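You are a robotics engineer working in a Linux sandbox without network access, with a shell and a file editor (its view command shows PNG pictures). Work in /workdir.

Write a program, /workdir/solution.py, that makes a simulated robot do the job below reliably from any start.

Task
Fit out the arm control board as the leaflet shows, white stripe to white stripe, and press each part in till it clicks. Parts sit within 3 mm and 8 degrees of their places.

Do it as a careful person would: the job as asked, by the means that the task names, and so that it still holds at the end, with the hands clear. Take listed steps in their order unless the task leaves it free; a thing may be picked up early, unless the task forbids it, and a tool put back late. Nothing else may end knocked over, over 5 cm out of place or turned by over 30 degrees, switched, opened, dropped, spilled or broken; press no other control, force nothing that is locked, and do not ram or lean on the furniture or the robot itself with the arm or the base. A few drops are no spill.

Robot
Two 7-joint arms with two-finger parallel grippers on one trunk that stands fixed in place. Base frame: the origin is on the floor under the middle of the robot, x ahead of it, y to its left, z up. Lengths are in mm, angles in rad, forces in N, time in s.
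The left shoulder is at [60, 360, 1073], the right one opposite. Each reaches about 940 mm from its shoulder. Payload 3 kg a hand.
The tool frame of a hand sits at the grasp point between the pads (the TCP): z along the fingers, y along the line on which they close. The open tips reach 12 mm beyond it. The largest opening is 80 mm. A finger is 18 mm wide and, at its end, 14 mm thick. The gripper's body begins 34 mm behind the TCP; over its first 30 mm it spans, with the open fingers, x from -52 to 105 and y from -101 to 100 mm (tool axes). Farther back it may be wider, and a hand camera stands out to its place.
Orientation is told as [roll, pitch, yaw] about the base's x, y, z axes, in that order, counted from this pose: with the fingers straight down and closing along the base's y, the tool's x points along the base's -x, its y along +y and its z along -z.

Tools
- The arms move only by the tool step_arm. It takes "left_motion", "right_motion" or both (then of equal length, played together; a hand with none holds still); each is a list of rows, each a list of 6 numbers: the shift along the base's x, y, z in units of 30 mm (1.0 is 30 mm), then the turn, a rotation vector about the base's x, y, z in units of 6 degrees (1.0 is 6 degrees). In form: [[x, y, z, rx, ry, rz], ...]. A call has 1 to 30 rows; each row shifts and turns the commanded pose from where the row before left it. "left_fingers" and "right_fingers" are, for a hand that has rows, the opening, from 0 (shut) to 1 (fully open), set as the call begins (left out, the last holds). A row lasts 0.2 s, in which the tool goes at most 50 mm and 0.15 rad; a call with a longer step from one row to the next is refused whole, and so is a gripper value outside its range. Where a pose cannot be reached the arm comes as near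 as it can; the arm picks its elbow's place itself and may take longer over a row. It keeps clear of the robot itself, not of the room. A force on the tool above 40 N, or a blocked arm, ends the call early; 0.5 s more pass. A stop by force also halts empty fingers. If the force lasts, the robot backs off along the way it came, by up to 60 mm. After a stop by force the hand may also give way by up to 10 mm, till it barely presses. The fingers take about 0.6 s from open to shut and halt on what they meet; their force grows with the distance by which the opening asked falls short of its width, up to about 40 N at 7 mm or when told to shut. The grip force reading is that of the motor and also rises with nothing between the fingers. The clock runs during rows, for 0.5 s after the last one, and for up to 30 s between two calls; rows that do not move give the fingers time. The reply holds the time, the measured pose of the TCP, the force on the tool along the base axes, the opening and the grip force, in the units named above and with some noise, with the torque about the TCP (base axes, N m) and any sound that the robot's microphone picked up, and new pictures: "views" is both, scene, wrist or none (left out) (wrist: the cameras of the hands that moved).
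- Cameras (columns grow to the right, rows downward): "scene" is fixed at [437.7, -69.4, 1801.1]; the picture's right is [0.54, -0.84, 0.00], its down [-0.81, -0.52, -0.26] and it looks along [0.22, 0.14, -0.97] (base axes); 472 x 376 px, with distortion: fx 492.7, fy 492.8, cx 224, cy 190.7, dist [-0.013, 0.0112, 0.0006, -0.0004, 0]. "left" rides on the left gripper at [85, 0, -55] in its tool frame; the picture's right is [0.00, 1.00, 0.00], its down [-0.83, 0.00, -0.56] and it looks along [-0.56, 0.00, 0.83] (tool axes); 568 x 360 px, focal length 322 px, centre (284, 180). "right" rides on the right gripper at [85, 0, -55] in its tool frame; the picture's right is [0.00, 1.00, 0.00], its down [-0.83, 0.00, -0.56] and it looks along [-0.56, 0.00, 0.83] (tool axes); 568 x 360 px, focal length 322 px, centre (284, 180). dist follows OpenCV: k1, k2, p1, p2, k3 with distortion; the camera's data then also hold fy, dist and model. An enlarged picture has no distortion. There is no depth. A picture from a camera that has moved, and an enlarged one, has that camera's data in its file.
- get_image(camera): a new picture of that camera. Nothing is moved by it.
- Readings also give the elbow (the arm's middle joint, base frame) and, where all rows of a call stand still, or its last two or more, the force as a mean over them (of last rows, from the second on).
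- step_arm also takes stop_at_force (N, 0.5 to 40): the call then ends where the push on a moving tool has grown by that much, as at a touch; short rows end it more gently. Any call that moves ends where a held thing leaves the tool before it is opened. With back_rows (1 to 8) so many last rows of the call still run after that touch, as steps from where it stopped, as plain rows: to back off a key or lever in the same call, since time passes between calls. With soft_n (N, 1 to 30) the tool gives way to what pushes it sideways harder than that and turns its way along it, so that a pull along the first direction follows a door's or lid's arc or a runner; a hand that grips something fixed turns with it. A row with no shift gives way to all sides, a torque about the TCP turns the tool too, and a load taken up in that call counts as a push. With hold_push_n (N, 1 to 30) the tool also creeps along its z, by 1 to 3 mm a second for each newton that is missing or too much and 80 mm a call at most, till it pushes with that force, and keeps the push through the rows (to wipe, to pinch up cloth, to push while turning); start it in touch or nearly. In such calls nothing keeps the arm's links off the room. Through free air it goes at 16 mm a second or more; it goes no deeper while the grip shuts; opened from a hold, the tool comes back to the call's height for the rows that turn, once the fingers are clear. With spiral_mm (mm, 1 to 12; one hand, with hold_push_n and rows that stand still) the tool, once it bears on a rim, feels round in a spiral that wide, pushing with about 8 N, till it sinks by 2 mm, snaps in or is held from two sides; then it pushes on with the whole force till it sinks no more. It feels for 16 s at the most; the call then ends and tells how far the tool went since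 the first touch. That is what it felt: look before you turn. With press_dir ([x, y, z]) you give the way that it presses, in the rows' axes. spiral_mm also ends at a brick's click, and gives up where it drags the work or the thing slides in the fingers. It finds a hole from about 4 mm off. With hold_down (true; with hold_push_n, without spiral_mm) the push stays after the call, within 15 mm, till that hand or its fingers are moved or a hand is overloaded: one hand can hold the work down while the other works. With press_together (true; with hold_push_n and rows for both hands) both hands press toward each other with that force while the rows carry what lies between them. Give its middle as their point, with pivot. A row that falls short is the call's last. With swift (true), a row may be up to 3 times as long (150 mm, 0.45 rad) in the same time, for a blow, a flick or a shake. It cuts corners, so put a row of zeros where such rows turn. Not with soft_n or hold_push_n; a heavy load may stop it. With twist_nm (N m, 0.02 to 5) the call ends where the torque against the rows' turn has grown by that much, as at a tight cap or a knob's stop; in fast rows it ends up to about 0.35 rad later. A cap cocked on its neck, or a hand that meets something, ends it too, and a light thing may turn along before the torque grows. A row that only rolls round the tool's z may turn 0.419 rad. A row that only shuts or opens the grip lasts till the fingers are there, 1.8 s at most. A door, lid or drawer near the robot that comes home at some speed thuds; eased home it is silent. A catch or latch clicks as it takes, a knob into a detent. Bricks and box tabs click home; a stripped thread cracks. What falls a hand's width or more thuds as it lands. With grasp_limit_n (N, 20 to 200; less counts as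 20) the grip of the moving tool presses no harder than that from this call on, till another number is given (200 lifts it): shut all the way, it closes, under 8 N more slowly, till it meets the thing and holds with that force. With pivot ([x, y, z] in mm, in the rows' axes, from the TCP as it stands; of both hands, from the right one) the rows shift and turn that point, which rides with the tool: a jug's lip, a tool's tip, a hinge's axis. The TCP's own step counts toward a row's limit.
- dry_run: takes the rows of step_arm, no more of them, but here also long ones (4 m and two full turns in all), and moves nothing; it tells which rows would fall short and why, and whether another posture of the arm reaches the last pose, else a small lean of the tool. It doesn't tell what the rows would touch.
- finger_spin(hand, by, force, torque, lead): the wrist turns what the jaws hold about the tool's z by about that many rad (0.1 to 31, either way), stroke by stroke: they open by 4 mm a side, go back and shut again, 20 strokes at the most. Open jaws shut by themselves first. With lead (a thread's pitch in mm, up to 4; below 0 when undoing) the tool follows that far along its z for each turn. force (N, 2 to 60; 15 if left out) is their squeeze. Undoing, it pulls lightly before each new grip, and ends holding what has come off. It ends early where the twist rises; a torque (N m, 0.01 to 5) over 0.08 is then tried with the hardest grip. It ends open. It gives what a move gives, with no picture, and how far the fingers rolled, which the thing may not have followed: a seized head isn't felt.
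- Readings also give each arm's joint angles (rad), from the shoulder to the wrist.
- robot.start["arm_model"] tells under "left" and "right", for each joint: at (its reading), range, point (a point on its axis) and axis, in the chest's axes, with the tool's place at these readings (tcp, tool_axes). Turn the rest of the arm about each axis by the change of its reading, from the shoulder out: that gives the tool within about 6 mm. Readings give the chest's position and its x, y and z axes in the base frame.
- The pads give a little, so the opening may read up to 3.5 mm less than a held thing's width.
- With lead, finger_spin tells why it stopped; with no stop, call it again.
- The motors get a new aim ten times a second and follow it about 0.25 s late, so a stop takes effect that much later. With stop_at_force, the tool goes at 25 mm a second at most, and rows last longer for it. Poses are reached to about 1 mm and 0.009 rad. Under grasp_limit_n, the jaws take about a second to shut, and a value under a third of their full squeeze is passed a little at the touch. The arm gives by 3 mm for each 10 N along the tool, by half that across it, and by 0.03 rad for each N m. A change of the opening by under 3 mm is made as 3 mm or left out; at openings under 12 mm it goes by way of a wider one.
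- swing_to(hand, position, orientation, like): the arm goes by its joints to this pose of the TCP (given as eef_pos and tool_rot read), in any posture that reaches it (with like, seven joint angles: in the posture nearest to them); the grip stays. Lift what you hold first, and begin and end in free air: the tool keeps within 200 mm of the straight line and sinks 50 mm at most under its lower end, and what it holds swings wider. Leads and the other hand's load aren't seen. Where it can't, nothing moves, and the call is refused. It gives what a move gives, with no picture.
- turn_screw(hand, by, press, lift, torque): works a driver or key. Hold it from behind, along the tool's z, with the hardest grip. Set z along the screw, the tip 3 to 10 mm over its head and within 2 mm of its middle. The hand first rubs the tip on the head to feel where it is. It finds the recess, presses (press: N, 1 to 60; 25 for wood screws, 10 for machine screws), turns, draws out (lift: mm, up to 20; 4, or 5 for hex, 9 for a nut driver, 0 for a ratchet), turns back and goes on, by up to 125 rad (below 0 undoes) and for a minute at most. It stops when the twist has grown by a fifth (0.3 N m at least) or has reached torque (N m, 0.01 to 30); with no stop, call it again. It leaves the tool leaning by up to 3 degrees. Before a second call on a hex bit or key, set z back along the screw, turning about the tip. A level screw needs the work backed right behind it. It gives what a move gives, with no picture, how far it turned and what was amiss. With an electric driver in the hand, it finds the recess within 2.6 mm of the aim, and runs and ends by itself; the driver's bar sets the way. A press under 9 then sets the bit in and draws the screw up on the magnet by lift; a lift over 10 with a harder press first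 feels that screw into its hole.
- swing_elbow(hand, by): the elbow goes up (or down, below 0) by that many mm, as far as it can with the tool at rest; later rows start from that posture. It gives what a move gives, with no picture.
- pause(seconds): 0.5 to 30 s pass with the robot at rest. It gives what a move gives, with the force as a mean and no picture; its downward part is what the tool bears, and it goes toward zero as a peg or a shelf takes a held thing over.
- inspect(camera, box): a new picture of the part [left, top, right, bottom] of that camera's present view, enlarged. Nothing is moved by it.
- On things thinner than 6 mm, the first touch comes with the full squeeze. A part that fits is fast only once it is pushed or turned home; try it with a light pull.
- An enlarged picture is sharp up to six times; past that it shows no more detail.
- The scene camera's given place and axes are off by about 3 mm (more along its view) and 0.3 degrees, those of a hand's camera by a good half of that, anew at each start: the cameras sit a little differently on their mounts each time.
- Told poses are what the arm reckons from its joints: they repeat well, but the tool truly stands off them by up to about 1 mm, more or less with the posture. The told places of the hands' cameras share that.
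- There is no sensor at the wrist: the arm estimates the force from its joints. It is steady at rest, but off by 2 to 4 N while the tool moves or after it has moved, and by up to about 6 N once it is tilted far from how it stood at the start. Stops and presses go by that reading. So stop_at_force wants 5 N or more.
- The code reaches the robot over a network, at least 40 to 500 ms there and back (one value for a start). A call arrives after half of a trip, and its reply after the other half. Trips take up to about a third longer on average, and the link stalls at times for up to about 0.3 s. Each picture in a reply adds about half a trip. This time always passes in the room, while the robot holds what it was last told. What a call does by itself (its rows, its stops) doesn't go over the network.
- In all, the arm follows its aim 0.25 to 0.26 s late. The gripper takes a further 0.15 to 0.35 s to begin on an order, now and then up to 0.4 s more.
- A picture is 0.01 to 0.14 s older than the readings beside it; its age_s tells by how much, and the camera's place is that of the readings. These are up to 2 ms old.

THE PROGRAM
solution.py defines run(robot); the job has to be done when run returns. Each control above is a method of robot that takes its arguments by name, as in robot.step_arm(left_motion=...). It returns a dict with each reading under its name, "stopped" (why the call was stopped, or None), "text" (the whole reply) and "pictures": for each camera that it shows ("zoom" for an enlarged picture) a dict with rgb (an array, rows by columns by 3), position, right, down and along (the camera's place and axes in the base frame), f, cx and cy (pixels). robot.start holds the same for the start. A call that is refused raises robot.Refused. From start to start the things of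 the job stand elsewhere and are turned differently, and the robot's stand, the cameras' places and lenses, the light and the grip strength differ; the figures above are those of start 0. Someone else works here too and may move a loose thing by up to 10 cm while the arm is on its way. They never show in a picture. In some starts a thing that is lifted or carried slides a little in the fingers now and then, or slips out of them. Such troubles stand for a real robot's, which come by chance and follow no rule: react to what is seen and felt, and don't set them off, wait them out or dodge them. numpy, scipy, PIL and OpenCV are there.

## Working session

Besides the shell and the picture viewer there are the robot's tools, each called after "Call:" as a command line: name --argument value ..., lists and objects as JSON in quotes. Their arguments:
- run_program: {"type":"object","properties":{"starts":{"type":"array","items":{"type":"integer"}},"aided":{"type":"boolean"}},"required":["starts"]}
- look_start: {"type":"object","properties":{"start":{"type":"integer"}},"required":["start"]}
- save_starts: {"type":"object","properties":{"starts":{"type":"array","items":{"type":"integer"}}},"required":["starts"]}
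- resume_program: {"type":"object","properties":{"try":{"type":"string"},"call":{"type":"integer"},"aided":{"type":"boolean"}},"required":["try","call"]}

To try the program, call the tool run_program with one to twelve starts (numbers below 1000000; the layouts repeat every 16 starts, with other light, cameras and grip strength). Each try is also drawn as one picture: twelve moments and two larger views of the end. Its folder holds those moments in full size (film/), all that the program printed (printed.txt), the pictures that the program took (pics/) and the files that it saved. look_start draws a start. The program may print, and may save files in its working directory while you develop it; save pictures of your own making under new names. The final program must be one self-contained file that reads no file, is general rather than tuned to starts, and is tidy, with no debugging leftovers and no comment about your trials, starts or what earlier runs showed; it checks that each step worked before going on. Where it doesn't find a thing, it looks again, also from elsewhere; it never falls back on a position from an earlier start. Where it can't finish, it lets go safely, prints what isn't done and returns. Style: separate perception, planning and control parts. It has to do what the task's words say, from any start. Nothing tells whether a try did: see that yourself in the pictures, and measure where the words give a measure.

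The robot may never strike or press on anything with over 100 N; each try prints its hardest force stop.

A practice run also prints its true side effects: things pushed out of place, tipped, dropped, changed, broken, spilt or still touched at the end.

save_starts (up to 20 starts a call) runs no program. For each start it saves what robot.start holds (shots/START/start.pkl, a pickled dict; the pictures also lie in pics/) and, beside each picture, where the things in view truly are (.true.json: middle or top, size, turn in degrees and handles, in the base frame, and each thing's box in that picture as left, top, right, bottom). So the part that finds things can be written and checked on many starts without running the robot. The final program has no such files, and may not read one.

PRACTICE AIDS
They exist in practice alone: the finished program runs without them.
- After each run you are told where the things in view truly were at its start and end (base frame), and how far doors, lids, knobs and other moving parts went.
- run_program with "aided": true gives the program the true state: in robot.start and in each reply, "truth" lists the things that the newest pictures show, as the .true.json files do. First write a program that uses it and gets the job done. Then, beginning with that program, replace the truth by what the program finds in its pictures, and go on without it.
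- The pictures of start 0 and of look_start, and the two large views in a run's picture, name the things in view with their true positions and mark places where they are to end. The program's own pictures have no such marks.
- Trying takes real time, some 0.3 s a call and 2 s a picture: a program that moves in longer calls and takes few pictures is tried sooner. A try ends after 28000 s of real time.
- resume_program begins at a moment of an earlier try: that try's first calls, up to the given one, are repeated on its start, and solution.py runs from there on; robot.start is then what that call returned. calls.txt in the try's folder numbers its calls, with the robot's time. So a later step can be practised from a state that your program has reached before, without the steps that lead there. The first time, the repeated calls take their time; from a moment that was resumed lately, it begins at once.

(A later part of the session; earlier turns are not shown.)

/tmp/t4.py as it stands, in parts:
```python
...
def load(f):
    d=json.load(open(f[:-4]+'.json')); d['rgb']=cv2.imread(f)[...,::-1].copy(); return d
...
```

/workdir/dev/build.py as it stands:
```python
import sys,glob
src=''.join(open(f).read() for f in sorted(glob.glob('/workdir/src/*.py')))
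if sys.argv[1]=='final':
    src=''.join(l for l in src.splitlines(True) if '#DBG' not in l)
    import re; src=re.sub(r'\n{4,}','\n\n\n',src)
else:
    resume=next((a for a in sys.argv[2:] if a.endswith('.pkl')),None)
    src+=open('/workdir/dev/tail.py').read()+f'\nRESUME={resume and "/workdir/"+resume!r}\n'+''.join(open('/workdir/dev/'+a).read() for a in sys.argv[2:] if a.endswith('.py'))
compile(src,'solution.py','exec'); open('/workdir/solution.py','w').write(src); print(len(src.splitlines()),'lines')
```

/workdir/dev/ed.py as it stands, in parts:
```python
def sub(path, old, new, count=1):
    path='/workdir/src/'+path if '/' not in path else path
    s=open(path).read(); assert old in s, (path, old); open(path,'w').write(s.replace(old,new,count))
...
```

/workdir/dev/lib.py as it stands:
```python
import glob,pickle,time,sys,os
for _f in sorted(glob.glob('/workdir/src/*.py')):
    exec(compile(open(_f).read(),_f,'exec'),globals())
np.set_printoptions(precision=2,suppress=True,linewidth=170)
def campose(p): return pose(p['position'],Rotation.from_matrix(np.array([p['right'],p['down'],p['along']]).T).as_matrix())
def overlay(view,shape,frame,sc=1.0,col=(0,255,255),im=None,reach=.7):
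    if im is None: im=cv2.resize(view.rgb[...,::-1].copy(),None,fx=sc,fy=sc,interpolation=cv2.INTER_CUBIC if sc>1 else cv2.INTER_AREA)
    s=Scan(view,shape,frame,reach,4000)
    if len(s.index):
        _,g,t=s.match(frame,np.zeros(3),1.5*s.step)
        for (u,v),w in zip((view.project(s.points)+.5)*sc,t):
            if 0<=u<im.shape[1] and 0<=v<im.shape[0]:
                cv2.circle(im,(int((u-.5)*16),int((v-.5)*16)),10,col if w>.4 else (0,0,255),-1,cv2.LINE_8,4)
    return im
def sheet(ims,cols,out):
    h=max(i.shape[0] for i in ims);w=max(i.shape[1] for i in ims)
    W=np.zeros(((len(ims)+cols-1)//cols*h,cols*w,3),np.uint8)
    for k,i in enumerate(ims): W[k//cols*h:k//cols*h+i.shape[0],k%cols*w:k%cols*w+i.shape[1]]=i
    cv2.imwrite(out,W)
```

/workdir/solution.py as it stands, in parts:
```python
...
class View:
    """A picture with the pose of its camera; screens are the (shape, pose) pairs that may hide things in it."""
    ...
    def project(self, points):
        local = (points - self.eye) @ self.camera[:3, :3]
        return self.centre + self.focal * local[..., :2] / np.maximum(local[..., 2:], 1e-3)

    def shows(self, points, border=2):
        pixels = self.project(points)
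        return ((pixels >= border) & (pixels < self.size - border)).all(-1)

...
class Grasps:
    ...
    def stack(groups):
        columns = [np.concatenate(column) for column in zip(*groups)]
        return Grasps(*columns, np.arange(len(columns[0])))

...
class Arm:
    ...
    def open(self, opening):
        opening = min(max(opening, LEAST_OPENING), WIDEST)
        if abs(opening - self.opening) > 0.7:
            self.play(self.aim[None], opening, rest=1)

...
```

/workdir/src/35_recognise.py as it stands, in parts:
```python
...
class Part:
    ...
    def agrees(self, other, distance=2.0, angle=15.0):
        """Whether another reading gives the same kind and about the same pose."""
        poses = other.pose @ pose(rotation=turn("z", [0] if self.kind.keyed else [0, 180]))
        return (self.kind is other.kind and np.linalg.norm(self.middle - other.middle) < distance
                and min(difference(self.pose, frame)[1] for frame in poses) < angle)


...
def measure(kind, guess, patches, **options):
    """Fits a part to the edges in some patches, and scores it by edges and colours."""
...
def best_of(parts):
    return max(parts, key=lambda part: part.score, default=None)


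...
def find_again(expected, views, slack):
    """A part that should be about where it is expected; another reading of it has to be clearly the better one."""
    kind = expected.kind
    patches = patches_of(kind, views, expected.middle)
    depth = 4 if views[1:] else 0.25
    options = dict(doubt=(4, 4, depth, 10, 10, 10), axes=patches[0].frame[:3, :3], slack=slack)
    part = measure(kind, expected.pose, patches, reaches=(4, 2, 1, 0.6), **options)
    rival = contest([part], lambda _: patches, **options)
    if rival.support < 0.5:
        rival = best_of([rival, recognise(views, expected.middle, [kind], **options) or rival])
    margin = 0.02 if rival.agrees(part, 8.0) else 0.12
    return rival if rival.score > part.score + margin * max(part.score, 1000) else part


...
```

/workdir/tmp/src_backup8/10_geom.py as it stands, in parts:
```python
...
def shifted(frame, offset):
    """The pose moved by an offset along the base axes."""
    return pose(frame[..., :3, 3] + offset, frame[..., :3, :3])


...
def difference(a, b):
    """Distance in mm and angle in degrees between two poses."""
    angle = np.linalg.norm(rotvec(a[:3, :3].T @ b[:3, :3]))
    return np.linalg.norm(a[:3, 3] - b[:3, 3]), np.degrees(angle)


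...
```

View /workdir/tmp/a.png

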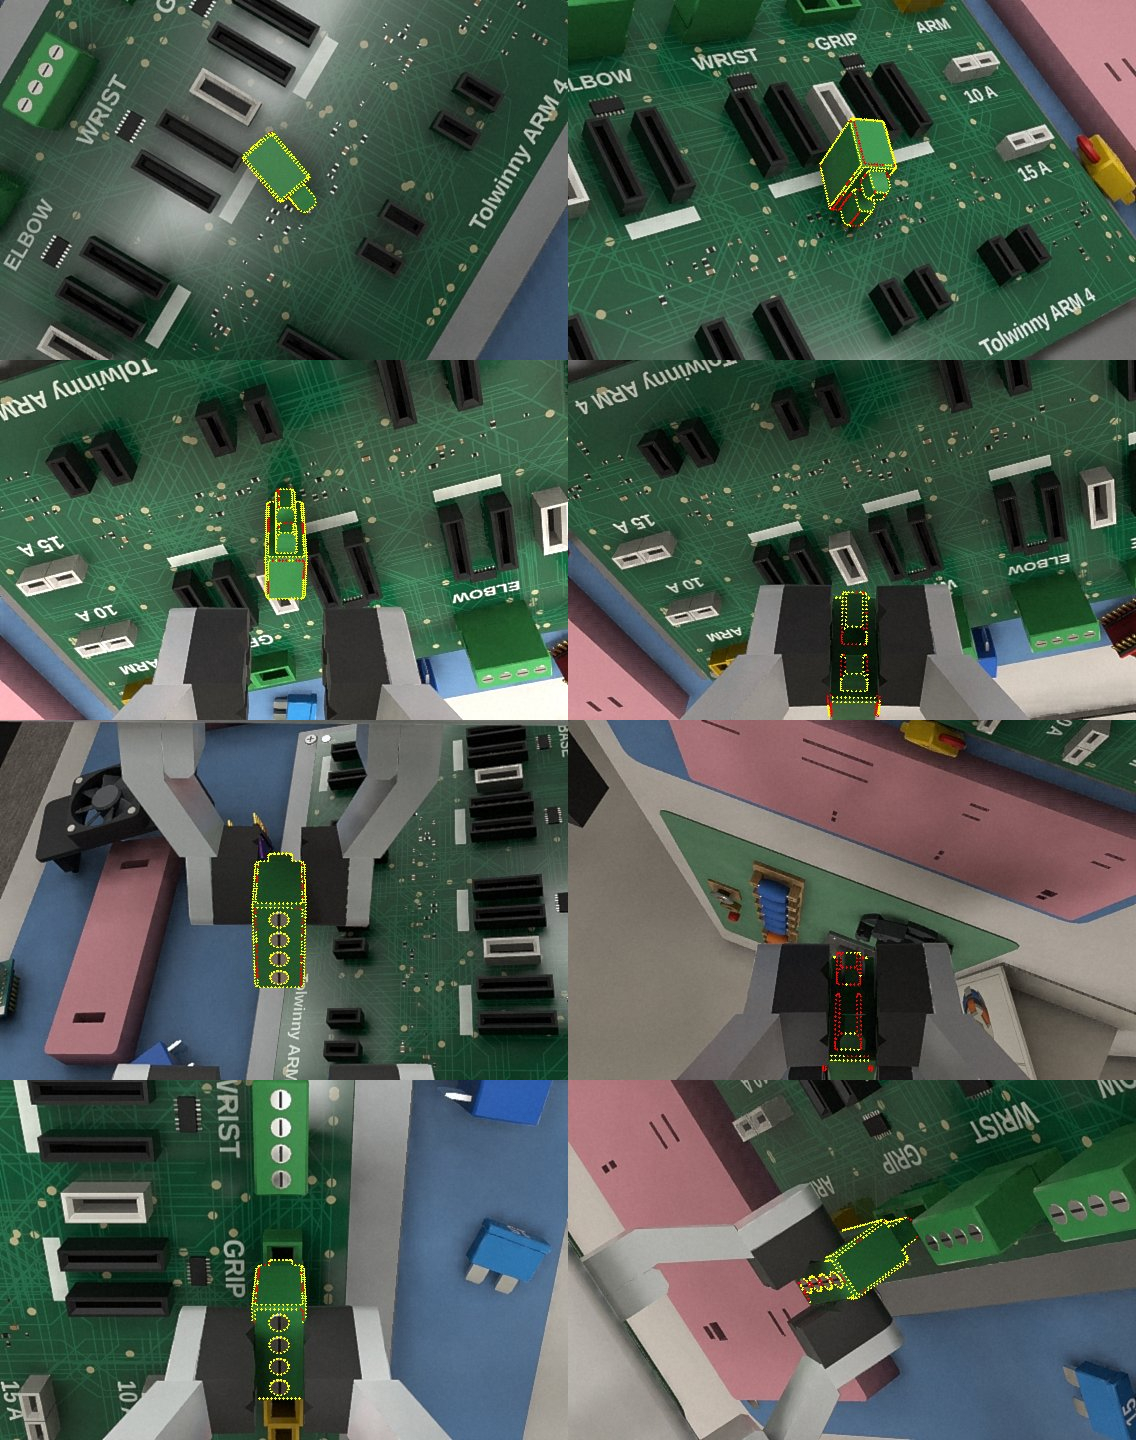

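```bash
cd /workdir/dev; cat > /tmp/e.py <<'EOF'
from ed import sub
sub('35_recognise.py', '''    margin = 0.02 if rival.agrees(part, 8.0) else 0.12
''', '''    if difference(rival.pose, expected.pose)[1] > 90:
        unturned = shifted(expected.pose, rival.middle - expected.middle)
        part = best_of([part, measure(kind, unturned, patches, **options)])
    margin = 0.02 if rival.agrees(part, 8.0) else 0.12
''')
EOF
PYTHONPATH=.:$PYTHONPATH python /tmp/e.py; cd ..; cat dev/stop1.py; ls runs/044_start106/ck | grep -v v | sort -n | tr '\n' ' '; python dev/build.py dev stop1.py runs/044_start106/ck/382.pkl; sed -n 380,384p runs/044_start106/calls.txt
```

```text
_fill=Job.fill
def _f(self,seat):
    r=_fill(self,seat); raise SystemExit
Job.fill=_f; Job.MOVES=6
174.pkl 187.pkl 201.pkl 222.pkl 237.pkl 253.pkl 278.pkl 292.pkl 307.pkl 337.pkl 347.pkl 349.pkl 370.pkl 382.pkl 398.pkl 429.pkl 452.pkl 480.pkl 498.pkl 514.pkl 532.pkl 543.pkl 556.pkl 584.pkl 599.pkl 614.pkl 644.pkl 657.pkl 671.pkl 704.pkl 718.pkl 730.pkl 746.pkl 756.pkl 771.pkl 800.pkl 815.pkl 835.pkl 847.pkl 873.pkl 888.pkl 901.pkl 927.pkl 942.pkl 955.pkl 975.pkl 988.pkl 1004.pkl 1029.pkl 1042.pkl 1054.pkl 1065.pkl 1081.pkl 1115.pkl 1127.pkl 1155.pkl 1166.pkl 1178.pkl 1189.pkl 1205.pkl 2646 lines
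380 540.0 s step_arm
381 543.5 s step_arm
382 543.6 s inspect
383 545.3 s dry_run
384 548.1 s step_arm
```

Call:
resume_program --try "runs/044_start106" --call 382

```text
start 106: the program ran to its end; ended at 614 s after 40 calls; force stops 0; side effects: none; picture: runs/045_start106/film.png
truly, at the start (base frame, mm): stepper driver middle [623.0, 364.0, 750.0], turned -154.0 degrees; motor plug middle [360.0, 236.0, 747.0], turned 130.0 degrees; stepper driver middle [445.0, 131.0, 753.0], turned -168.0 degrees; motor plug middle [451.0, 385.0, 747.0], turned 154.0 degrees; stepper driver middle [658.0, 160.0, 750.0], turned 33.0 degrees; motor plug middle [357.0, 351.0, 747.0], turned 65.0 degrees; stepper driver middle [314.0, 278.0, 750.0], turned -141.0 degrees; motor plug middle [568.0, 382.0, 747.0], turned 50.0 degrees; arming plug middle [521.0, -41.0, 754.0], turned 140.0 degrees; blade fuse middle [417.0, -22.0, 744.0], turned 176.0 degrees; blade fuse middle [662.0, 36.0, 744.0], turned 159.0 degrees; plug-in relay middle [425.0, 24.0, 750.0], turned -51.0 degrees; plug-in relay middle [650.0, 90.0, 750.0], turned 81.0 degrees; processor module middle [324.0, -102.0, 750.0], turned -49.0 degrees; network module middle [322.0, 61.0, 750.0], turned 14.0 degrees; cooling fan middle [377.0, 148.0, 763.0], turned 11.0 degrees
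truly, at the end (base frame, mm): stepper driver middle [623.0, 364.0, 750.0], turned -154.0 degrees; motor plug middle [599.0, 83.0, 773.0], turned -90.0 degrees; stepper driver middle [445.0, 131.0, 753.0], turned -168.0 degrees; motor plug middle [599.0, 123.0, 773.0], turned -90.0 degrees; stepper driver middle [658.0, 160.0, 750.0], turned 33.0 degrees; motor plug middle [599.0, 43.0, 773.0], turned -90.0 degrees; stepper driver middle [314.0, 278.0, 750.0], turned -141.0 degrees; motor plug middle [599.0, 163.0, 773.0], turned -90.0 degrees; arming plug middle [521.0, -41.0, 754.0], turned 140.0 degrees; blade fuse middle [417.0, -22.0, 744.0], turned 176.0 degrees; blade fuse middle [662.0, 36.0, 744.0], turned 159.0 degrees; plug-in relay middle [425.0, 24.0, 750.0], turned -51.0 degrees; plug-in relay middle [650.0, 90.0, 750.0], turned 81.0 degrees; processor module middle [324.0, -102.0, 750.0], turned -49.0 degrees; network module middle [322.0, 61.0, 750.0], turned 14.0 degrees; cooling fan middle [377.0, 148.0, 763.0], turned 11.0 degrees
```

```bash
cd /workdir; cut -c1-170 runs/045_start106/log.txt | grep -v swing; python dev/build.py final && python dev/lint.py; cp solution.py tmp/final_v8.py; rm -rf tmp/src_backup8; cp -r src tmp/src_backup8; grep -n "say(\|show(\|checkpoint\|DBG\|open(.*['\"]\|_final" solution.py; df -h . | tail -1
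```

```text
[0 0s] restored /workdir/runs/044_start106/ck/382.pkl
[0 1s] PASS left 1.21 [515.4  25.4 872.6]
[7 15s] examine 2 motor plug [516.3  16.9 873.7] sc 1394 sup 0.72 like 0.68 riv 0.99 moved [-0.2 -3.9 -0.3] 1deg 
[7 15s] takes 415 [0.6] [82.1] planned 0.91 67.76
[12 24s] take left 0.29 closed 9.30 width 10.00 [-2.3  2.9  3. ] [-3.9  0.3  0.1]
[14 27s] INSERT right motor plug at (54, -42) on the board
[17 35s] swung [-0.7  0.1  0.1  2.1 -0.   0.9 -0.6] [ 519.6  699.1 1010. ]
[23 48s] examine 2 motor plug [599.5  42.4 809.8] sc 828 sup 0.69 like 0.79 riv 0.00 moved [ 0.1 -0.1  0.3] 0deg 
[23 48s] hover off [ 0.2 -0.1 26.8] 0.56
[28 55s] examine 2 motor plug [599.5  42.5 782.6] sc 852 sup 0.71 like 0.73 riv 0.00 moved [-0.1  0.2 -0.2] 0deg 
[28 55s] hover off [ 0.1  0.2 -0.4] 0.56
[35 68s]    push [-0.   0.5  3.5] [-1.2 -0.4 11.4] 9.3
[36 70s]   >> None | heard: snap
[36 70s]    push [ 0.1  0.4 -0.3] [-3.1 -0.4 14.2] 9.3
[37 72s]    eased [ 0.1  0.4 -0.2] [0.7 1.3 3. ]
[40 77s] seated 1 motor plug [599.4  42.5 774.4] sc 606 sup 0.78 like 0.78 riv 0.00 moved [0.  0.  0.4] 1deg 
[40 77s] END calltime 72.10 cpu 5.38 MB 207
2504 lines
unused def run
undefined x top
undefined leg top
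undefined limits top
undefined y top
undefined kind top
[]
/dev/vda        252G   12G   70G  15% /
```

Call:
run_program --starts '[109,110,111,112,113,114,115,116,117,118]'

```text
start 109: the program ran to its end; ended at 2098 s after 1061 calls; force stops 0; side effects: none; picture: runs/046_start109/film.png
truly, at the start (base frame, mm): stepper driver middle [797.0, 106.0, 750.0], turned -80.0 degrees; motor plug middle [506.0, 191.0, 747.0], turned 44.0 degrees; stepper driver middle [696.0, 166.0, 754.0], turned 124.0 degrees; motor plug middle [549.0, 132.0, 747.0], turned 136.0 degrees; stepper driver middle [668.0, -93.0, 754.0], turned -93.0 degrees; motor plug middle [471.0, 202.0, 747.0], turned -95.0 degrees; stepper driver middle [501.0, 304.0, 750.0], turned 116.0 degrees; motor plug middle [638.0, 337.0, 747.0], turned -72.0 degrees; arming plug middle [830.0, -217.0, 747.0], turned 25.0 degrees; blade fuse middle [546.0, -82.0, 744.0], turned -30.0 degrees; blade fuse middle [608.0, -37.0, 752.0], turned 64.0 degrees; plug-in relay middle [624.0, -235.0, 754.0], turned 0.0 degrees; plug-in relay middle [502.0, 75.0, 750.0], turned -168.0 degrees; processor module middle [802.0, -25.0, 750.0], turned 90.0 degrees; network module middle [810.0, -77.0, 750.0], turned 146.0 degrees; cooling fan middle [520.0, -13.0, 757.0], turned 131.0 degrees
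truly, at the end (base frame, mm): stepper driver middle [709.0, 73.0, 774.0], turned -90.0 degrees; motor plug middle [749.0, 33.0, 773.0], turned -90.0 degrees; stepper driver middle [709.0, -7.0, 774.0], turned -90.0 degrees; motor plug middle [749.0, 113.0, 773.0], turned -90.0 degrees; motor plug middle [749.0, 73.0, 773.0], turned -90.0 degrees; stepper driver middle [709.0, 113.0, 774.0], turned -90.0 degrees; motor plug middle [749.0, -6.0, 773.0], turned -90.0 degrees; arming plug middle [749.0, -49.0, 778.0], turned -90.0 degrees; blade fuse middle [715.0, -48.0, 772.0], turned 90.0 degrees; blade fuse middle [683.0, -48.0, 772.0], turned 90.0 degrees; plug-in relay middle [651.0, 23.0, 773.0], turned 90.0 degrees; plug-in relay middle [651.0, -17.0, 773.0], turned 90.0 degrees; processor module middle [655.0, 113.0, 770.0], turned -90.0 degrees; network module middle [651.0, 68.0, 770.0], turned -90.0 degrees; cooling fan middle [709.0, 53.0, 783.0], turned -90.0 degrees; rover wheel middle [536.0, 596.0, 778.0], turned -180.0 degrees
relay at (-44, -52) on the board: the fingers did not close on the part

start 110: the program ran to its end; ended at 1873 s after 1199 calls; force stops 0; side effects: none; picture: runs/046_start110/film.png
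truly, at the start (base frame, mm): stepper driver middle [694.0, -49.0, 750.0], turned 151.0 degrees; motor plug middle [699.0, -175.0, 747.0], turned 37.0 degrees; stepper driver middle [356.0, 105.0, 748.0], turned 146.0 degrees; motor plug middle [443.0, 178.0, 747.0], turned 73.0 degrees; stepper driver middle [717.0, 50.0, 750.0], turned -104.0 degrees; motor plug middle [627.0, 169.0, 747.0], turned 82.0 degrees; stepper driver middle [481.0, -63.0, 750.0], turned 91.0 degrees; motor plug middle [381.0, -175.0, 747.0], turned 140.0 degrees; arming plug middle [552.0, -245.0, 751.0], turned -14.0 degrees; blade fuse middle [443.0, -227.0, 744.0], turned 141.0 degrees; blade fuse middle [704.0, -411.0, 744.0], turned 164.0 degrees; plug-in relay middle [557.0, 15.0, 755.0], turned 177.0 degrees; plug-in relay middle [425.0, -18.0, 750.0], turned 165.0 degrees; processor module middle [658.0, -419.0, 750.0], turned 3.0 degrees; network module middle [477.0, -19.0, 750.0], turned -13.0 degrees; cooling fan middle [479.0, -205.0, 762.0], turned -123.0 degrees
truly, at the end (base frame, mm): stepper driver middle [609.0, -157.0, 774.0], turned -90.0 degrees; motor plug middle [649.0, -117.0, 773.0], turned -90.0 degrees; stepper driver middle [609.0, -37.0, 774.0], turned -90.0 degrees; motor plug middle [649.0, -37.0, 773.0], turned -90.0 degrees; stepper driver middle [609.0, -117.0, 774.0], turned -90.0 degrees; motor plug middle [649.0, -157.0, 773.0], turned -90.0 degrees; motor plug middle [649.0, -77.0, 773.0], turned -90.0 degrees; arming plug middle [649.0, -199.0, 778.0], turned -90.0 degrees; blade fuse middle [615.0, -198.0, 772.0], turned 90.0 degrees; blade fuse middle [583.0, -199.0, 772.0], turned 90.0 degrees; plug-in relay middle [551.0, -167.0,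 774.0], turned 90.0 degrees; plug-in relay middle [551.0, -127.0, 773.0], turned -90.0 degrees; processor module middle [555.0, -37.0, 770.0], turned -90.0 degrees; network module middle [551.0, -82.0, 770.0], turned -90.0 degrees; cooling fan middle [609.0, -97.0, 783.0], turned -90.0 degrees; blue roller middle [490.0, -704.0, 759.0], turned 0.0 degrees
10 A fuse at (20, -84) on the board: the arm was stopped on its way
10 A fuse at (20, -84) on the board: the fan slipped from the fingers

start 111: the program ran to its end; ended at 1972 s after 1118 calls; force stops 0; side effects: none; picture: runs/046_start111/film.png
truly, at the start (base frame, mm): stepper driver middle [457.0, 266.0, 750.0], turned -41.0 degrees; motor plug middle [523.0, 98.0, 747.0], turned 162.0 degrees; stepper driver middle [550.0, -37.0, 753.0], turned 180.0 degrees; motor plug middle [579.0, 113.0, 753.0], turned -134.0 degrees; stepper driver middle [526.0, -112.0, 750.0], turned -91.0 degrees; motor plug middle [457.0, 172.0, 747.0], turned -8.0 degrees; stepper driver middle [602.0, 273.0, 750.0], turned 35.0 degrees; motor plug middle [451.0, 23.0, 747.0], turned 96.0 degrees; arming plug middle [687.0, -312.0, 747.0], turned 47.0 degrees; blade fuse middle [502.0, 56.0, 744.0], turned 119.0 degrees; blade fuse middle [622.0, -141.0, 749.0], turned 166.0 degrees; plug-in relay middle [567.0, -287.0, 754.0], turned 28.0 degrees; plug-in relay middle [743.0, -127.0, 753.0], turned -13.0 degrees; processor module middle [461.0, 73.0, 750.0], turned -135.0 degrees; network module middle [428.0, -35.0, 750.0], turned -134.0 degrees; cooling fan middle [440.0, -189.0, 757.0], turned -66.0 degrees
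truly, at the end (base frame, mm): stepper driver middle [659.0, 63.0, 774.0], turned -90.0 degrees; motor plug middle [699.0, 64.0, 773.0], turned -90.0 degrees; motor plug middle [699.0, -17.0, 773.0], turned -90.0 degrees; motor plug middle [699.0, -56.0, 773.0], turned -90.0 degrees; stepper driver middle [659.0, -57.0, 774.0], turned -90.0 degrees; motor plug middle [699.0, 24.0, 773.0], turned -90.0 degrees; arming plug middle [699.0, -99.0, 778.0], turned -90.0 degrees; blade fuse middle [665.0, -98.0, 772.0], turned 90.0 degrees; blade fuse middle [633.0, -98.0, 772.0], turned 90.0 degrees; plug-in relay middle [601.0, -27.0, 774.0], turned 90.0 degrees; plug-in relay middle [601.0, -67.0, 774.0], turned 89.0 degrees; processor module middle [605.0, 63.0, 771.0], turned -90.0 degrees; network module middle [601.0, 18.0, 771.0], turned -90.0 degrees; cooling fan middle [659.0, 3.0, 783.0], turned 90.0 degrees; orange roller middle [540.0, -742.0, 759.0], turned 0.0 degrees; blue roller middle [540.0, -648.0, 759.0], turned 0.0 degrees

start 112: the program ran to its end; ended at 1686 s after 1106 calls; force stops 0; side effects: none; picture: runs/046_start112/film.png
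truly, at the start (base frame, mm): stepper driver middle [587.0, 150.0, 750.0], turned -78.0 degrees; motor plug middle [506.0, 241.0, 747.0], turned -32.0 degrees; stepper driver middle [474.0, 180.0, 750.0], turned -15.0 degrees; motor plug middle [823.0, 209.0, 747.0], turned -44.0 degrees; stepper driver middle [797.0, 148.0, 750.0], turned 91.0 degrees; motor plug middle [671.0, 308.0, 747.0], turned -6.0 degrees; stepper driver middle [584.0, 332.0, 750.0], turned -111.0 degrees; motor plug middle [482.0, 74.0, 747.0], turned -88.0 degrees; arming plug middle [833.0, -234.0, 747.0], turned -102.0 degrees; blade fuse middle [566.0, 84.0, 744.0], turned -167.0 degrees; blade fuse middle [550.0, -71.0, 744.0], turned 11.0 degrees; plug-in relay middle [507.0, 35.0, 754.0], turned -89.0 degrees; plug-in relay middle [531.0, 135.0, 750.0], turned 137.0 degrees; processor module middle [498.0, -70.0, 750.0], turned -78.0 degrees; network module middle [609.0, -256.0, 750.0], turned 99.0 degrees; cooling fan middle [490.0, 330.0, 762.0], turned 156.0 degrees
truly, at the end (base frame, mm): stepper driver middle [709.0, -7.0, 774.0], turned -90.0 degrees; motor plug middle [749.0, 33.0, 773.0], turned -90.0 degrees; stepper driver middle [709.0, 113.0, 774.0], turned -90.0 degrees; motor plug middle [749.0, -7.0, 773.0], turned -90.0 degrees; motor plug middle [749.0, 73.0, 773.0], turned -90.0 degrees; motor plug middle [749.0, 113.0, 773.0], turned -90.0 degrees; arming plug middle [749.0, -49.0, 778.0], turned -90.0 degrees; blade fuse middle [715.0, -49.0, 772.0], turned 90.0 degrees; blade fuse middle [683.0, -49.0, 772.0], turned 90.0 degrees; plug-in relay middle [651.0, -17.0, 774.0], turned 90.0 degrees; plug-in relay middle [651.0, 23.0, 774.0], turned 90.0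 degrees; processor module middle [655.0, 113.0, 771.0], turned -90.0 degrees; network module middle [651.0, 68.0, 771.0], turned -90.0 degrees; cooling fan middle [709.0, 53.0, 783.0], turned 90.0 degrees; rover wheel middle [536.0, 596.0, 778.0], turned -180.0 degrees; orange roller middle [590.0, -692.0, 759.0], turned 0.0 degrees

start 113: the program ran to its end; ended at 1845 s after 1113 calls; force stops 0; side effects: none; picture: runs/046_start113/film.png
truly, at the start (base frame, mm): stepper driver middle [567.0, 124.0, 750.0], turned -144.0 degrees; motor plug middle [809.0, 308.0, 747.0], turned -37.0 degrees; stepper driver middle [505.0, 219.0, 750.0], turned 26.0 degrees; motor plug middle [508.0, 312.0, 747.0], turned 39.0 degrees; stepper driver middle [798.0, 148.0, 753.0], turned 15.0 degrees; motor plug middle [584.0, -38.0, 747.0], turned -139.0 degrees; stepper driver middle [513.0, -50.0, 750.0], turned -169.0 degrees; motor plug middle [762.0, 326.0, 747.0], turned 13.0 degrees; arming plug middle [703.0, -252.0, 747.0], turned -127.0 degrees; blade fuse middle [616.0, -237.0, 744.0], turned -170.0 degrees; blade fuse middle [614.0, 62.0, 752.0], turned 7.0 degrees; plug-in relay middle [767.0, -262.0, 750.0], turned 162.0 degrees; plug-in relay middle [781.0, -31.0, 758.0], turned -149.0 degrees; processor module middle [491.0, 132.0, 750.0], turned -62.0 degrees; network module middle [723.0, 170.0, 752.0], turned -82.0 degrees; cooling fan middle [672.0, 327.0, 763.0], turned 164.0 degrees
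truly, at the end (base frame, mm): stepper driver middle [709.0, 113.0, 774.0], turned -90.0 degrees; motor plug middle [749.0, 73.0, 773.0], turned -90.0 degrees; motor plug middle [749.0, 113.0, 773.0], turned -90.0 degrees; motor plug middle [749.0, -7.0, 773.0], turned -90.0 degrees; stepper driver middle [709.0, -7.0, 774.0], turned -90.0 degrees; motor plug middle [749.0, 33.0, 773.0], turned -90.0 degrees; arming plug middle [749.0, -49.0, 778.0], turned -90.0 degrees; blade fuse middle [715.0, -49.0, 772.0], turned 90.0 degrees; blade fuse middle [683.0, -49.0, 772.0], turned 90.0 degrees; plug-in relay middle [651.0, 23.0, 774.0], turned 90.0 degrees; plug-in relay middle [651.0, -17.0, 773.0], turned 90.0 degrees; processor module middle [655.0, 113.0, 771.0], turned -90.0 degrees; network module middle [651.0, 68.0, 770.0], turned -90.0 degrees; cooling fan middle [709.0, 53.0, 783.0], turned -90.0 degrees; rover wheel middle [536.0, 596.0, 778.0], turned -180.0 degrees; drive motor middle [534.0, 685.0, 753.0], turned 8.0 degrees

start 114: the program ran to its end; ended at 1689 s after 1093 calls; force stops 0; side effects: none; picture: runs/046_start114/film.png
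truly, at the start (base frame, mm): stepper driver middle [400.0, 222.0, 750.0], turned -10.0 degrees; motor plug middle [617.0, 373.0, 745.0], turned -175.0 degrees; stepper driver middle [504.0, 318.0, 750.0], turned -82.0 degrees; motor plug middle [393.0, 303.0, 747.0], turned -174.0 degrees; stepper driver middle [662.0, 171.0, 752.0], turned 94.0 degrees; motor plug middle [382.0, 77.0, 747.0], turned -128.0 degrees; stepper driver middle [568.0, 329.0, 750.0], turned -19.0 degrees; motor plug middle [642.0, 308.0, 747.0], turned 4.0 degrees; arming plug middle [587.0, -95.0, 751.0], turned 47.0 degrees; blade fuse middle [476.0, 105.0, 744.0], turned -73.0 degrees; blade fuse middle [396.0, -199.0, 744.0], turned 32.0 degrees; plug-in relay middle [570.0, -244.0, 750.0], turned 32.0 degrees; plug-in relay middle [509.0, 4.0, 758.0], turned 99.0 degrees; processor module middle [720.0, -16.0, 750.0], turned -154.0 degrees; network module middle [466.0, -63.0, 750.0], turned 43.0 degrees; cooling fan middle [375.0, -102.0, 762.0], turned -120.0 degrees
truly, at the end (base frame, mm): motor plug middle [649.0, 73.0, 773.0], turned -90.0 degrees; stepper driver middle [609.0, -7.0, 774.0], turned -90.0 degrees; motor plug middle [649.0, -7.0, 773.0], turned -90.0 degrees; motor plug middle [649.0, 113.0, 773.0], turned -90.0 degrees; stepper driver middle [609.0, 113.0, 774.0], turned -90.0 degrees; motor plug middle [649.0, 33.0, 773.0], turned -90.0 degrees; arming plug middle [649.0, -49.0, 778.0], turned -90.0 degrees; blade fuse middle [615.0, -48.0, 772.0], turned 90.0 degrees; blade fuse middle [583.0, -49.0, 772.0], turned 90.0 degrees; plug-in relay middle [551.0, -17.0, 774.0], turned 90.0 degrees; plug-in relay middle [551.0, 23.0, 774.0], turned 89.0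 degrees; processor module middle [555.0, 113.0, 770.0], turned -90.0 degrees; network module middle [551.0, 68.0, 770.0], turned -90.0 degrees; cooling fan middle [609.0, 53.0, 783.0], turned -90.0 degrees; rover chassis middle [588.0, 755.0, 793.0], turned -90.0 degrees; lower carrier middle [606.0, -645.0, 801.0], turned -90.0 degrees
processor module at (-40, 78) on the board: the part did not click

start 115: the program ran to its end; ended at 1988 s after 1067 calls; force stops 0; side effects: none; picture: runs/046_start115/film.png
truly, at the start (base frame, mm): stepper driver middle [377.0, -58.0, 750.0], turned 107.0 degrees; motor plug middle [596.0, 164.0, 751.0], turned 0.0 degrees; stepper driver middle [442.0, -26.0, 753.0], turned -170.0 degrees; motor plug middle [460.0, 68.0, 755.0], turned -180.0 degrees; stepper driver middle [327.0, 145.0, 750.0], turned 173.0 degrees; motor plug middle [651.0, 326.0, 747.0], turned -55.0 degrees; stepper driver middle [604.0, 316.0, 750.0], turned -103.0 degrees; motor plug middle [397.0, 311.0, 747.0], turned 33.0 degrees; arming plug middle [348.0, -187.0, 747.0], turned -25.0 degrees; blade fuse middle [524.0, -85.0, 752.0], turned 152.0 degrees; blade fuse middle [422.0, 19.0, 744.0], turned -51.0 degrees; plug-in relay middle [574.0, -96.0, 754.0], turned 148.0 degrees; plug-in relay middle [397.0, 108.0, 750.0], turned -52.0 degrees; processor module middle [590.0, -267.0, 750.0], turned -170.0 degrees; network module middle [477.0, -264.0, 750.0], turned -118.0 degrees; cooling fan middle [467.0, 138.0, 766.0], turned -118.0 degrees
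truly, at the end (base frame, mm): stepper driver middle [559.0, 113.0, 774.0], turned -90.0 degrees; motor plug middle [599.0, 113.0, 773.0], turned -90.0 degrees; motor plug middle [599.0, -6.0, 773.0], turned -90.0 degrees; motor plug middle [599.0, 73.0, 773.0], turned -90.0 degrees; stepper driver middle [559.0, -7.0, 774.0], turned -90.0 degrees; motor plug middle [599.0, 33.0, 773.0], turned -90.0 degrees; arming plug middle [599.0, -49.0, 778.0], turned -90.0 degrees; blade fuse middle [565.0, -49.0, 772.0], turned 90.0 degrees; blade fuse middle [533.0, -49.0, 772.0], turned 90.0 degrees; plug-in relay middle [501.0, -17.0, 773.0], turned 90.0 degrees; plug-in relay middle [501.0, 23.0, 774.0], turned 90.0 degrees; processor module middle [505.0, 113.0, 771.0], turned -90.0 degrees; network module middle [501.0, 68.0, 770.0], turned -90.0 degrees; cooling fan middle [559.0, 53.0, 783.0], turned 90.0 degrees; lower carrier middle [556.0, -645.0, 801.0], turned -90.0 degrees; range finder middle [542.0, 580.0, 774.0], turned -90.0 degrees

start 116: the program ran to its end; ended at 1915 s after 1251 calls; force stops 0; side effects: none; picture: runs/046_start116/film.png
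truly, at the start (base frame, mm): stepper driver middle [748.0, 14.0, 750.0], turned 36.0 degrees; motor plug middle [771.0, 120.0, 747.0], turned -106.0 degrees; stepper driver middle [558.0, -56.0, 756.0], turned 23.0 degrees; motor plug middle [726.0, 112.0, 752.0], turned -23.0 degrees; stepper driver middle [542.0, -101.0, 750.0], turned 153.0 degrees; motor plug middle [735.0, 264.0, 747.0], turned 142.0 degrees; stepper driver middle [428.0, -59.0, 750.0], turned -147.0 degrees; motor plug middle [535.0, 28.0, 747.0], turned -95.0 degrees; arming plug middle [753.0, -124.0, 747.0], turned -20.0 degrees; blade fuse middle [510.0, -130.0, 744.0], turned -78.0 degrees; blade fuse middle [437.0, -255.0, 744.0], turned 79.0 degrees; plug-in relay middle [472.0, -128.0, 750.0], turned 161.0 degrees; plug-in relay middle [728.0, -70.0, 758.0], turned -80.0 degrees; processor module middle [630.0, -322.0, 749.0], turned -31.0 degrees; network module middle [589.0, 120.0, 752.0], turned 75.0 degrees; cooling fan middle [446.0, 88.0, 762.0], turned 167.0 degrees
truly, at the end (base frame, mm): stepper driver middle [659.0, -57.0, 774.0], turned -90.0 degrees; motor plug middle [699.0, 24.0, 773.0], turned -90.0 degrees; motor plug middle [699.0, -57.0, 773.0], turned -90.0 degrees; motor plug middle [699.0, -16.0, 773.0], turned -90.0 degrees; stepper driver middle [659.0, 63.0, 774.0], turned -90.0 degrees; motor plug middle [699.0, 63.0, 773.0], turned -90.0 degrees; arming plug middle [700.0, -99.0, 778.0], turned -90.0 degrees; blade fuse middle [665.0, -99.0, 772.0], turned 90.0 degrees; blade fuse middle [633.0, -99.0, 772.0], turned 90.0 degrees; plug-in relay middle [601.0, -27.0, 774.0], turned -90.0 degrees; plug-in relay middle [601.0, -67.0, 774.0], turned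 90.0 degrees; processor module middle [605.0, 63.0, 771.0], turned -90.0 degrees; network module middle [601.0, 18.0, 770.0], turned -90.0 degrees; cooling fan middle [659.0, 3.0, 783.0], turned 90.0 degrees; orange roller middle [540.0, -742.0, 759.0], turned 0.0 degrees; blue roller middle [540.0, -648.0, 759.0], turned 0.0 degrees
red stepper driver at (14, -2) on the board: the fingers did not close on the part
purple stepper driver at (14, -42) on the board: the fingers did not close on the part
relay at (-44, -12) on the board: the arm was stopped on its way
relay at (-44, -12) on the board: the relay slipped from the fingers

start 117: the program ran to its end; ended at 2206 s after 1245 calls; force stops 1, the hardest at 40 N; side effects: none; picture: runs/046_start117/film.png
truly, at the start (base frame, mm): stepper driver middle [750.0, 391.0, 749.0], turned 146.0 degrees; motor plug middle [638.0, 361.0, 747.0], turned -156.0 degrees; stepper driver middle [575.0, 14.0, 750.0], turned -160.0 degrees; motor plug middle [839.0, 337.0, 746.0], turned 11.0 degrees; stepper driver middle [576.0, 176.0, 750.0], turned -178.0 degrees; motor plug middle [478.0, 121.0, 747.0], turned -28.0 degrees; stepper driver middle [482.0, 198.0, 750.0], turned 81.0 degrees; motor plug middle [486.0, 346.0, 747.0], turned 125.0 degrees; arming plug middle [788.0, 11.0, 752.0], turned 154.0 degrees; blade fuse middle [544.0, -30.0, 744.0], turned -154.0 degrees; blade fuse middle [476.0, -90.0, 744.0], turned -41.0 degrees; plug-in relay middle [792.0, 206.0, 752.0], turned -64.0 degrees; plug-in relay middle [704.0, -202.0, 750.0], turned 162.0 degrees; processor module middle [512.0, -167.0, 754.0], turned 137.0 degrees; network module middle [654.0, -188.0, 753.0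], turned -13.0 degrees; cooling fan middle [535.0, 85.0, 770.0], turned -90.0 degrees
truly, at the end (base frame, mm): stepper driver middle [709.0, 43.0, 774.0], turned -90.0 degrees; motor plug middle [749.0, 83.0, 773.0], turned -90.0 degrees; motor plug middle [749.0, 123.0, 773.0], turned -90.0 degrees; motor plug middle [749.0, 43.0, 773.0], turned -90.0 degrees; stepper driver middle [709.0, 163.0, 774.0], turned -90.0 degrees; motor plug middle [749.0, 163.0, 773.0], turned -90.0 degrees; arming plug middle [749.0, 2.0, 778.0], turned -90.0 degrees; blade fuse middle [715.0, 2.0, 772.0], turned 90.0 degrees; blade fuse middle [683.0, 1.0, 772.0], turned 90.0 degrees; plug-in relay middle [651.0, 33.0, 774.0], turned 90.0 degrees; plug-in relay middle [651.0, 73.0, 774.0], turned 90.0 degrees; processor module middle [655.0, 163.0, 770.0], turned -90.0 degrees; network module middle [651.0, 118.0, 771.0], turned -91.0 degrees; cooling fan middle [709.0, 103.0, 783.0], turned -90.0 degrees; rover wheel middle [536.0, 646.0, 778.0], turned -180.0 degrees; drive motor middle [534.0, 735.0, 753.0], turned 8.0 degrees
motor plug at (54, 78) on the board: the arm was stopped on its way
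motor plug at (54, 78) on the board: the motor plug slipped from the fingers
purple stepper driver at (14, -42) on the board: the arm was stopped on its way
purple stepper driver at (14, -42) on the board: the purple stepper driver slipped from the fingers
processor module at (-40, 78) on the board: the part did not click

start 118: the program ran to its end; ended at 1638 s after 1017 calls; force stops 0; side effects: none; picture: runs/046_start118/film.png
truly, at the start (base frame, mm): stepper driver middle [697.0, 311.0, 750.0], turned -108.0 degrees; motor plug middle [546.0, 333.0, 747.0], turned -109.0 degrees; stepper driver middle [378.0, 304.0, 750.0], turned -119.0 degrees; motor plug middle [399.0, 247.0, 747.0], turned -65.0 degrees; stepper driver middle [501.0, 9.0, 754.0], turned 165.0 degrees; motor plug middle [465.0, -61.0, 747.0], turned 100.0 degrees; stepper driver middle [636.0, 340.0, 749.0], turned 33.0 degrees; motor plug middle [465.0, 130.0, 747.0], turned -160.0 degrees; arming plug middle [601.0, -94.0, 752.0], turned -98.0 degrees; blade fuse middle [706.0, 36.0, 744.0], turned -68.0 degrees; blade fuse middle [421.0, 143.0, 744.0], turned -45.0 degrees; plug-in relay middle [527.0, -93.0, 756.0], turned 19.0 degrees; plug-in relay middle [692.0, -244.0, 750.0], turned 24.0 degrees; processor module middle [479.0, -261.0, 750.0], turned -167.0 degrees; network module middle [401.0, -9.0, 750.0], turned 93.0 degrees; cooling fan middle [679.0, 158.0, 763.0], turned -18.0 degrees
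truly, at the end (base frame, mm): motor plug middle [649.0, 74.0, 773.0], turned -90.0 degrees; stepper driver middle [609.0, -7.0, 774.0], turned -90.0 degrees; motor plug middle [649.0, -7.0, 773.0], turned -90.0 degrees; motor plug middle [649.0, 113.0, 773.0], turned -90.0 degrees; stepper driver middle [609.0, 113.0, 774.0], turned -90.0 degrees; motor plug middle [649.0, 34.0, 773.0], turned -90.0 degrees; arming plug middle [649.0, -48.0, 778.0], turned -90.0 degrees; blade fuse middle [615.0, -48.0, 772.0], turned 90.0 degrees; blade fuse middle [583.0, -49.0, 772.0], turned 90.0 degrees; plug-in relay middle [551.0, 23.0, 774.0], turned 90.0 degrees; plug-in relay middle [551.0, -17.0, 774.0], turned -90.0 degrees; processor module middle [555.0, 113.0, 771.0], turned -90.0 degrees; network module middle [551.0, 68.0, 770.0], turned -91.0 degrees; cooling fan middle [609.0, 53.0, 783.0], turned -90.0 degrees; rover chassis middle [588.0, 755.0, 793.0], turned -90.0 degrees; lower carrier middle [606.0, -645.0, 801.0], turned -90.0 degrees
```

```bash
cd /workdir; ls runs/046_start117/film; cd dev; cat > /tmp/v.py <<'EOF'
from lib import *
import json
B={109:(695,35),110:(595,-115),111:(645,-15),112:(695,35),113:(695,35),114:(595,35),115:(545,35),116:(645,-15),117:(695,85),118:(595,35)}
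ims=[]
for n,(bx,by) in B.items():
    fs=sorted(glob.glob(f'/workdir/runs/046_start{n}/pics/*_zoom.png'),key=lambda f:int(os.path.basename(f).split('_')[0]))
    best=None
    # pictures late in the try, before the fan is on, that show both middle driver seats
    for i,f in enumerate(fs):
        p=json.load(open(f[:-4]+'.json')); p['rgb']=np.zeros((360,568,3),np.uint8)
        v=View(p,campose(p),np.ones(3))
        pts=np.array([(bx+14+dx,by+y,776) for y in (48,-12) for dx in (-18,14)],float)
        if not v.shows(pts,4).all() or v.camera[2,2]>-0.55: continue
        p['rgb']=cv2.imread(f)
        x,y=np.meshgrid(np.arange(40,-14,-.25),np.arange(58,-22,-.25),indexing='ij')
        im=cv2.remap(p['rgb'],v.project(np.stack([bx+x,by+y,0*x+778],-1)).astype(np.float32),None,cv2.INTER_CUBIC)
        a=im.astype(float)+8; red=((a[...,2]>1.8*a[...,1])&(a[...,2]>1.5*a[...,0])).sum(); pur=((a[...,0]>1.5*a[...,1])&(a[...,2]>1.25*a[...,1])).sum()
        s=min(red,pur)*(-v.camera[2,2])**2
        if best is None or s>best[0]: best=(s,im,os.path.basename(f))
    im=best[1].copy(); cv2.putText(im,f'{n} {best[2][:4]}',(3,14),0,.5,(0,255,255),1); ims.append(im)
sheet(ims,4,'/workdir/tmp/b.png')
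EOF
OPENBLAS_NUM_THREADS=1 PYTHONPATH=.:$PYTHONPATH python /tmp/v.py; cd ..; grep -c "Not done\|Stopped" runs/046_*/printed.txt; cmp solution.py tmp/final_v8.py && echo same
```

```text
00_0s.png
01_47s.png
02_123s.png
03_201s.png
04_315s.png
05_487s.png
06_750s.png
07_924s.png
08_1146s.png
09_1419s.png
10_1938s.png
11_2206s.png
runs/046_start109/printed.txt:0
runs/046_start110/printed.txt:0
runs/046_start111/printed.txt:0
runs/046_start112/printed.txt:0
runs/046_start113/printed.txt:0
runs/046_start114/printed.txt:0
runs/046_start115/printed.txt:0
runs/046_start116/printed.txt:0
runs/046_start117/printed.txt:0
runs/046_start118/printed.txt:0
same
```

View /workdir/tmp/b.png

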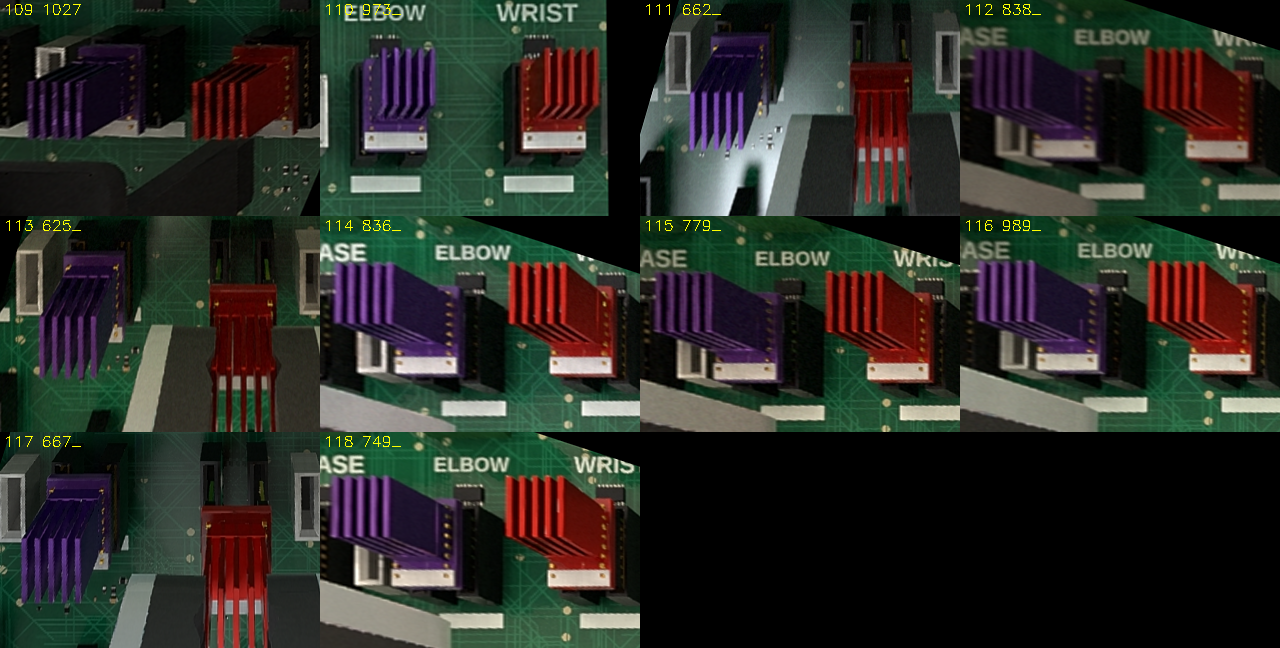

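View /workdir/runs/046_start117/film.png

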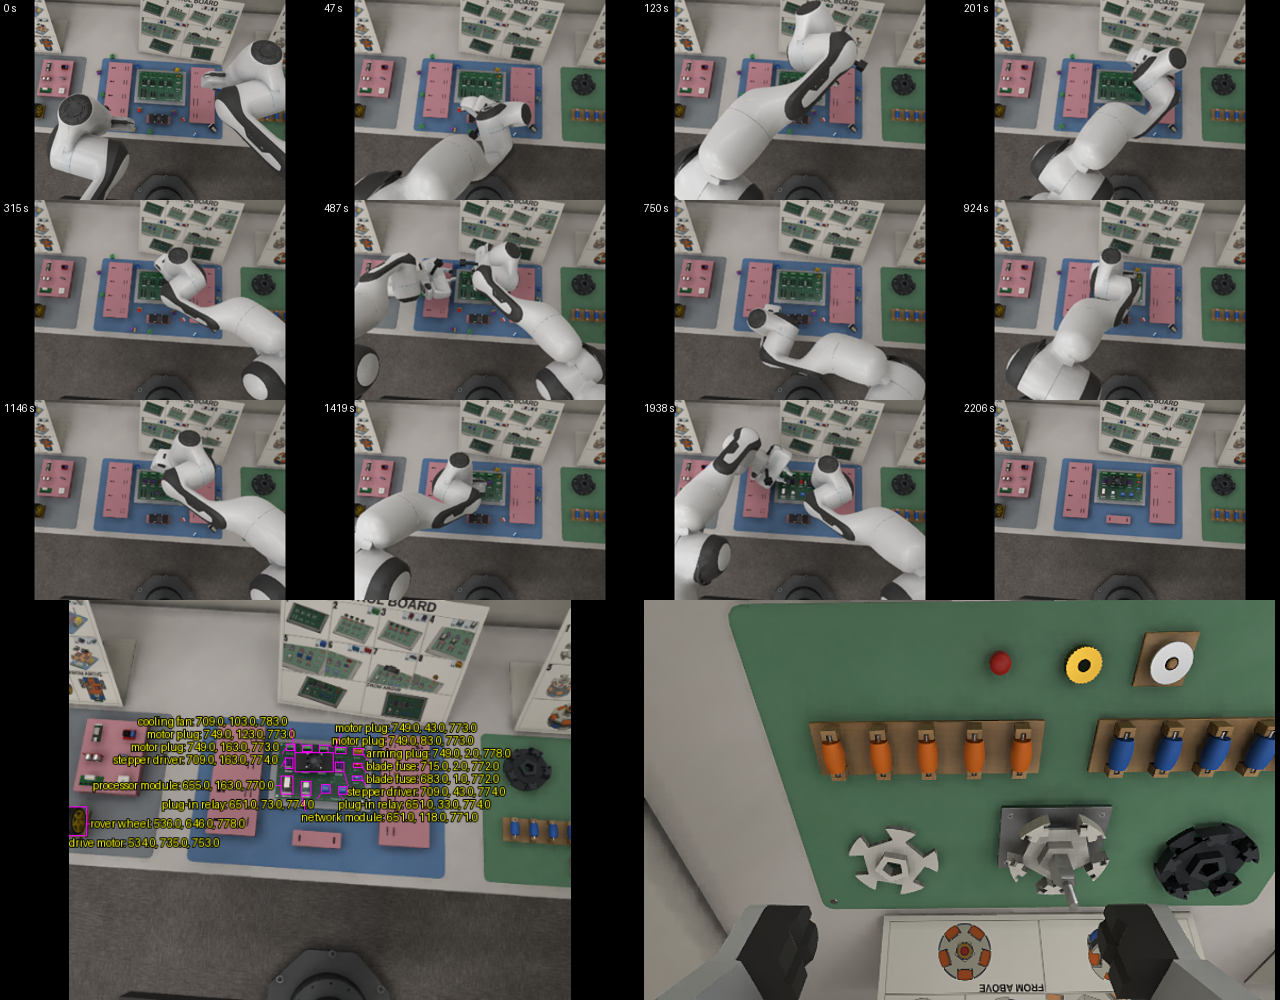

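```bash
cd /workdir/dev; sed -e 's/^B={.*/B={109:(695,35),111:(645,-15),113:(695,35),117:(695,85)}/' -e 's/best=None/best=None; allc=[]/' -e 's/        if best is None or s>best\[0\].*/        wh=(a[105:150].min(2)>130).sum(); allc.append((min(red,pur,1500)*(-v.camera[2,2])**2*(int(os.path.basename(f).split("_")[0])>760),im,os.path.basename(f)))/' -e 's/^    im=best\[1\].copy();/    for best in sorted(allc,key=lambda c:-c[0])[:4]: im=best[1].copy();/' /tmp/v.py > /tmp/v2.py; OPENBLAS_NUM_THREADS=1 PYTHONPATH=.:$PYTHONPATH python /tmp/v2.py; cd ..; grep -n -i "force" runs/046_start117/calls.txt | head -3; grep -n "#" solution.py | grep -v "# ====" | cut -c1-130
```

```text
21:# Geometry
207:# Models
411:# The board's frame lies in the middle of its top face: x away from the robot, y to the left.
457:# The leaflet's frame lies in the middle of its lower edge, z up its slope.
458:# Its dark drawings are given as (y, z, width, height).
479:# The leaflet's steps, in their order.
490:# The hand, in its tool frame.
538:# Perception
541:# A tint is (log R/G, log B/G).  Glare and shade spread each colour along a line of tints.
542:# Rows: colour, how usual it is, the line's two ends, scatter, darkest and brightest value (the mat's green is 100).
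1215:# Planning
1605:# Room that the hand needs beyond a part's seat, and how far from the table's edge a part is carried.
1799:# Control
2156:# Heights of a part over its seat: with its pins just above the socket, and clear of its neighbours.
2158:# What one arm keeps from the wrist and forearm of the other, beyond the usual margin.
2160:# Limits of the grip: for a part that is only laid aside, and for one that is to be pressed home.
2402:# The job
2408:    # Moves for one try at a seat, and the effort after which a held part is laid down for a fresh grasp.
```

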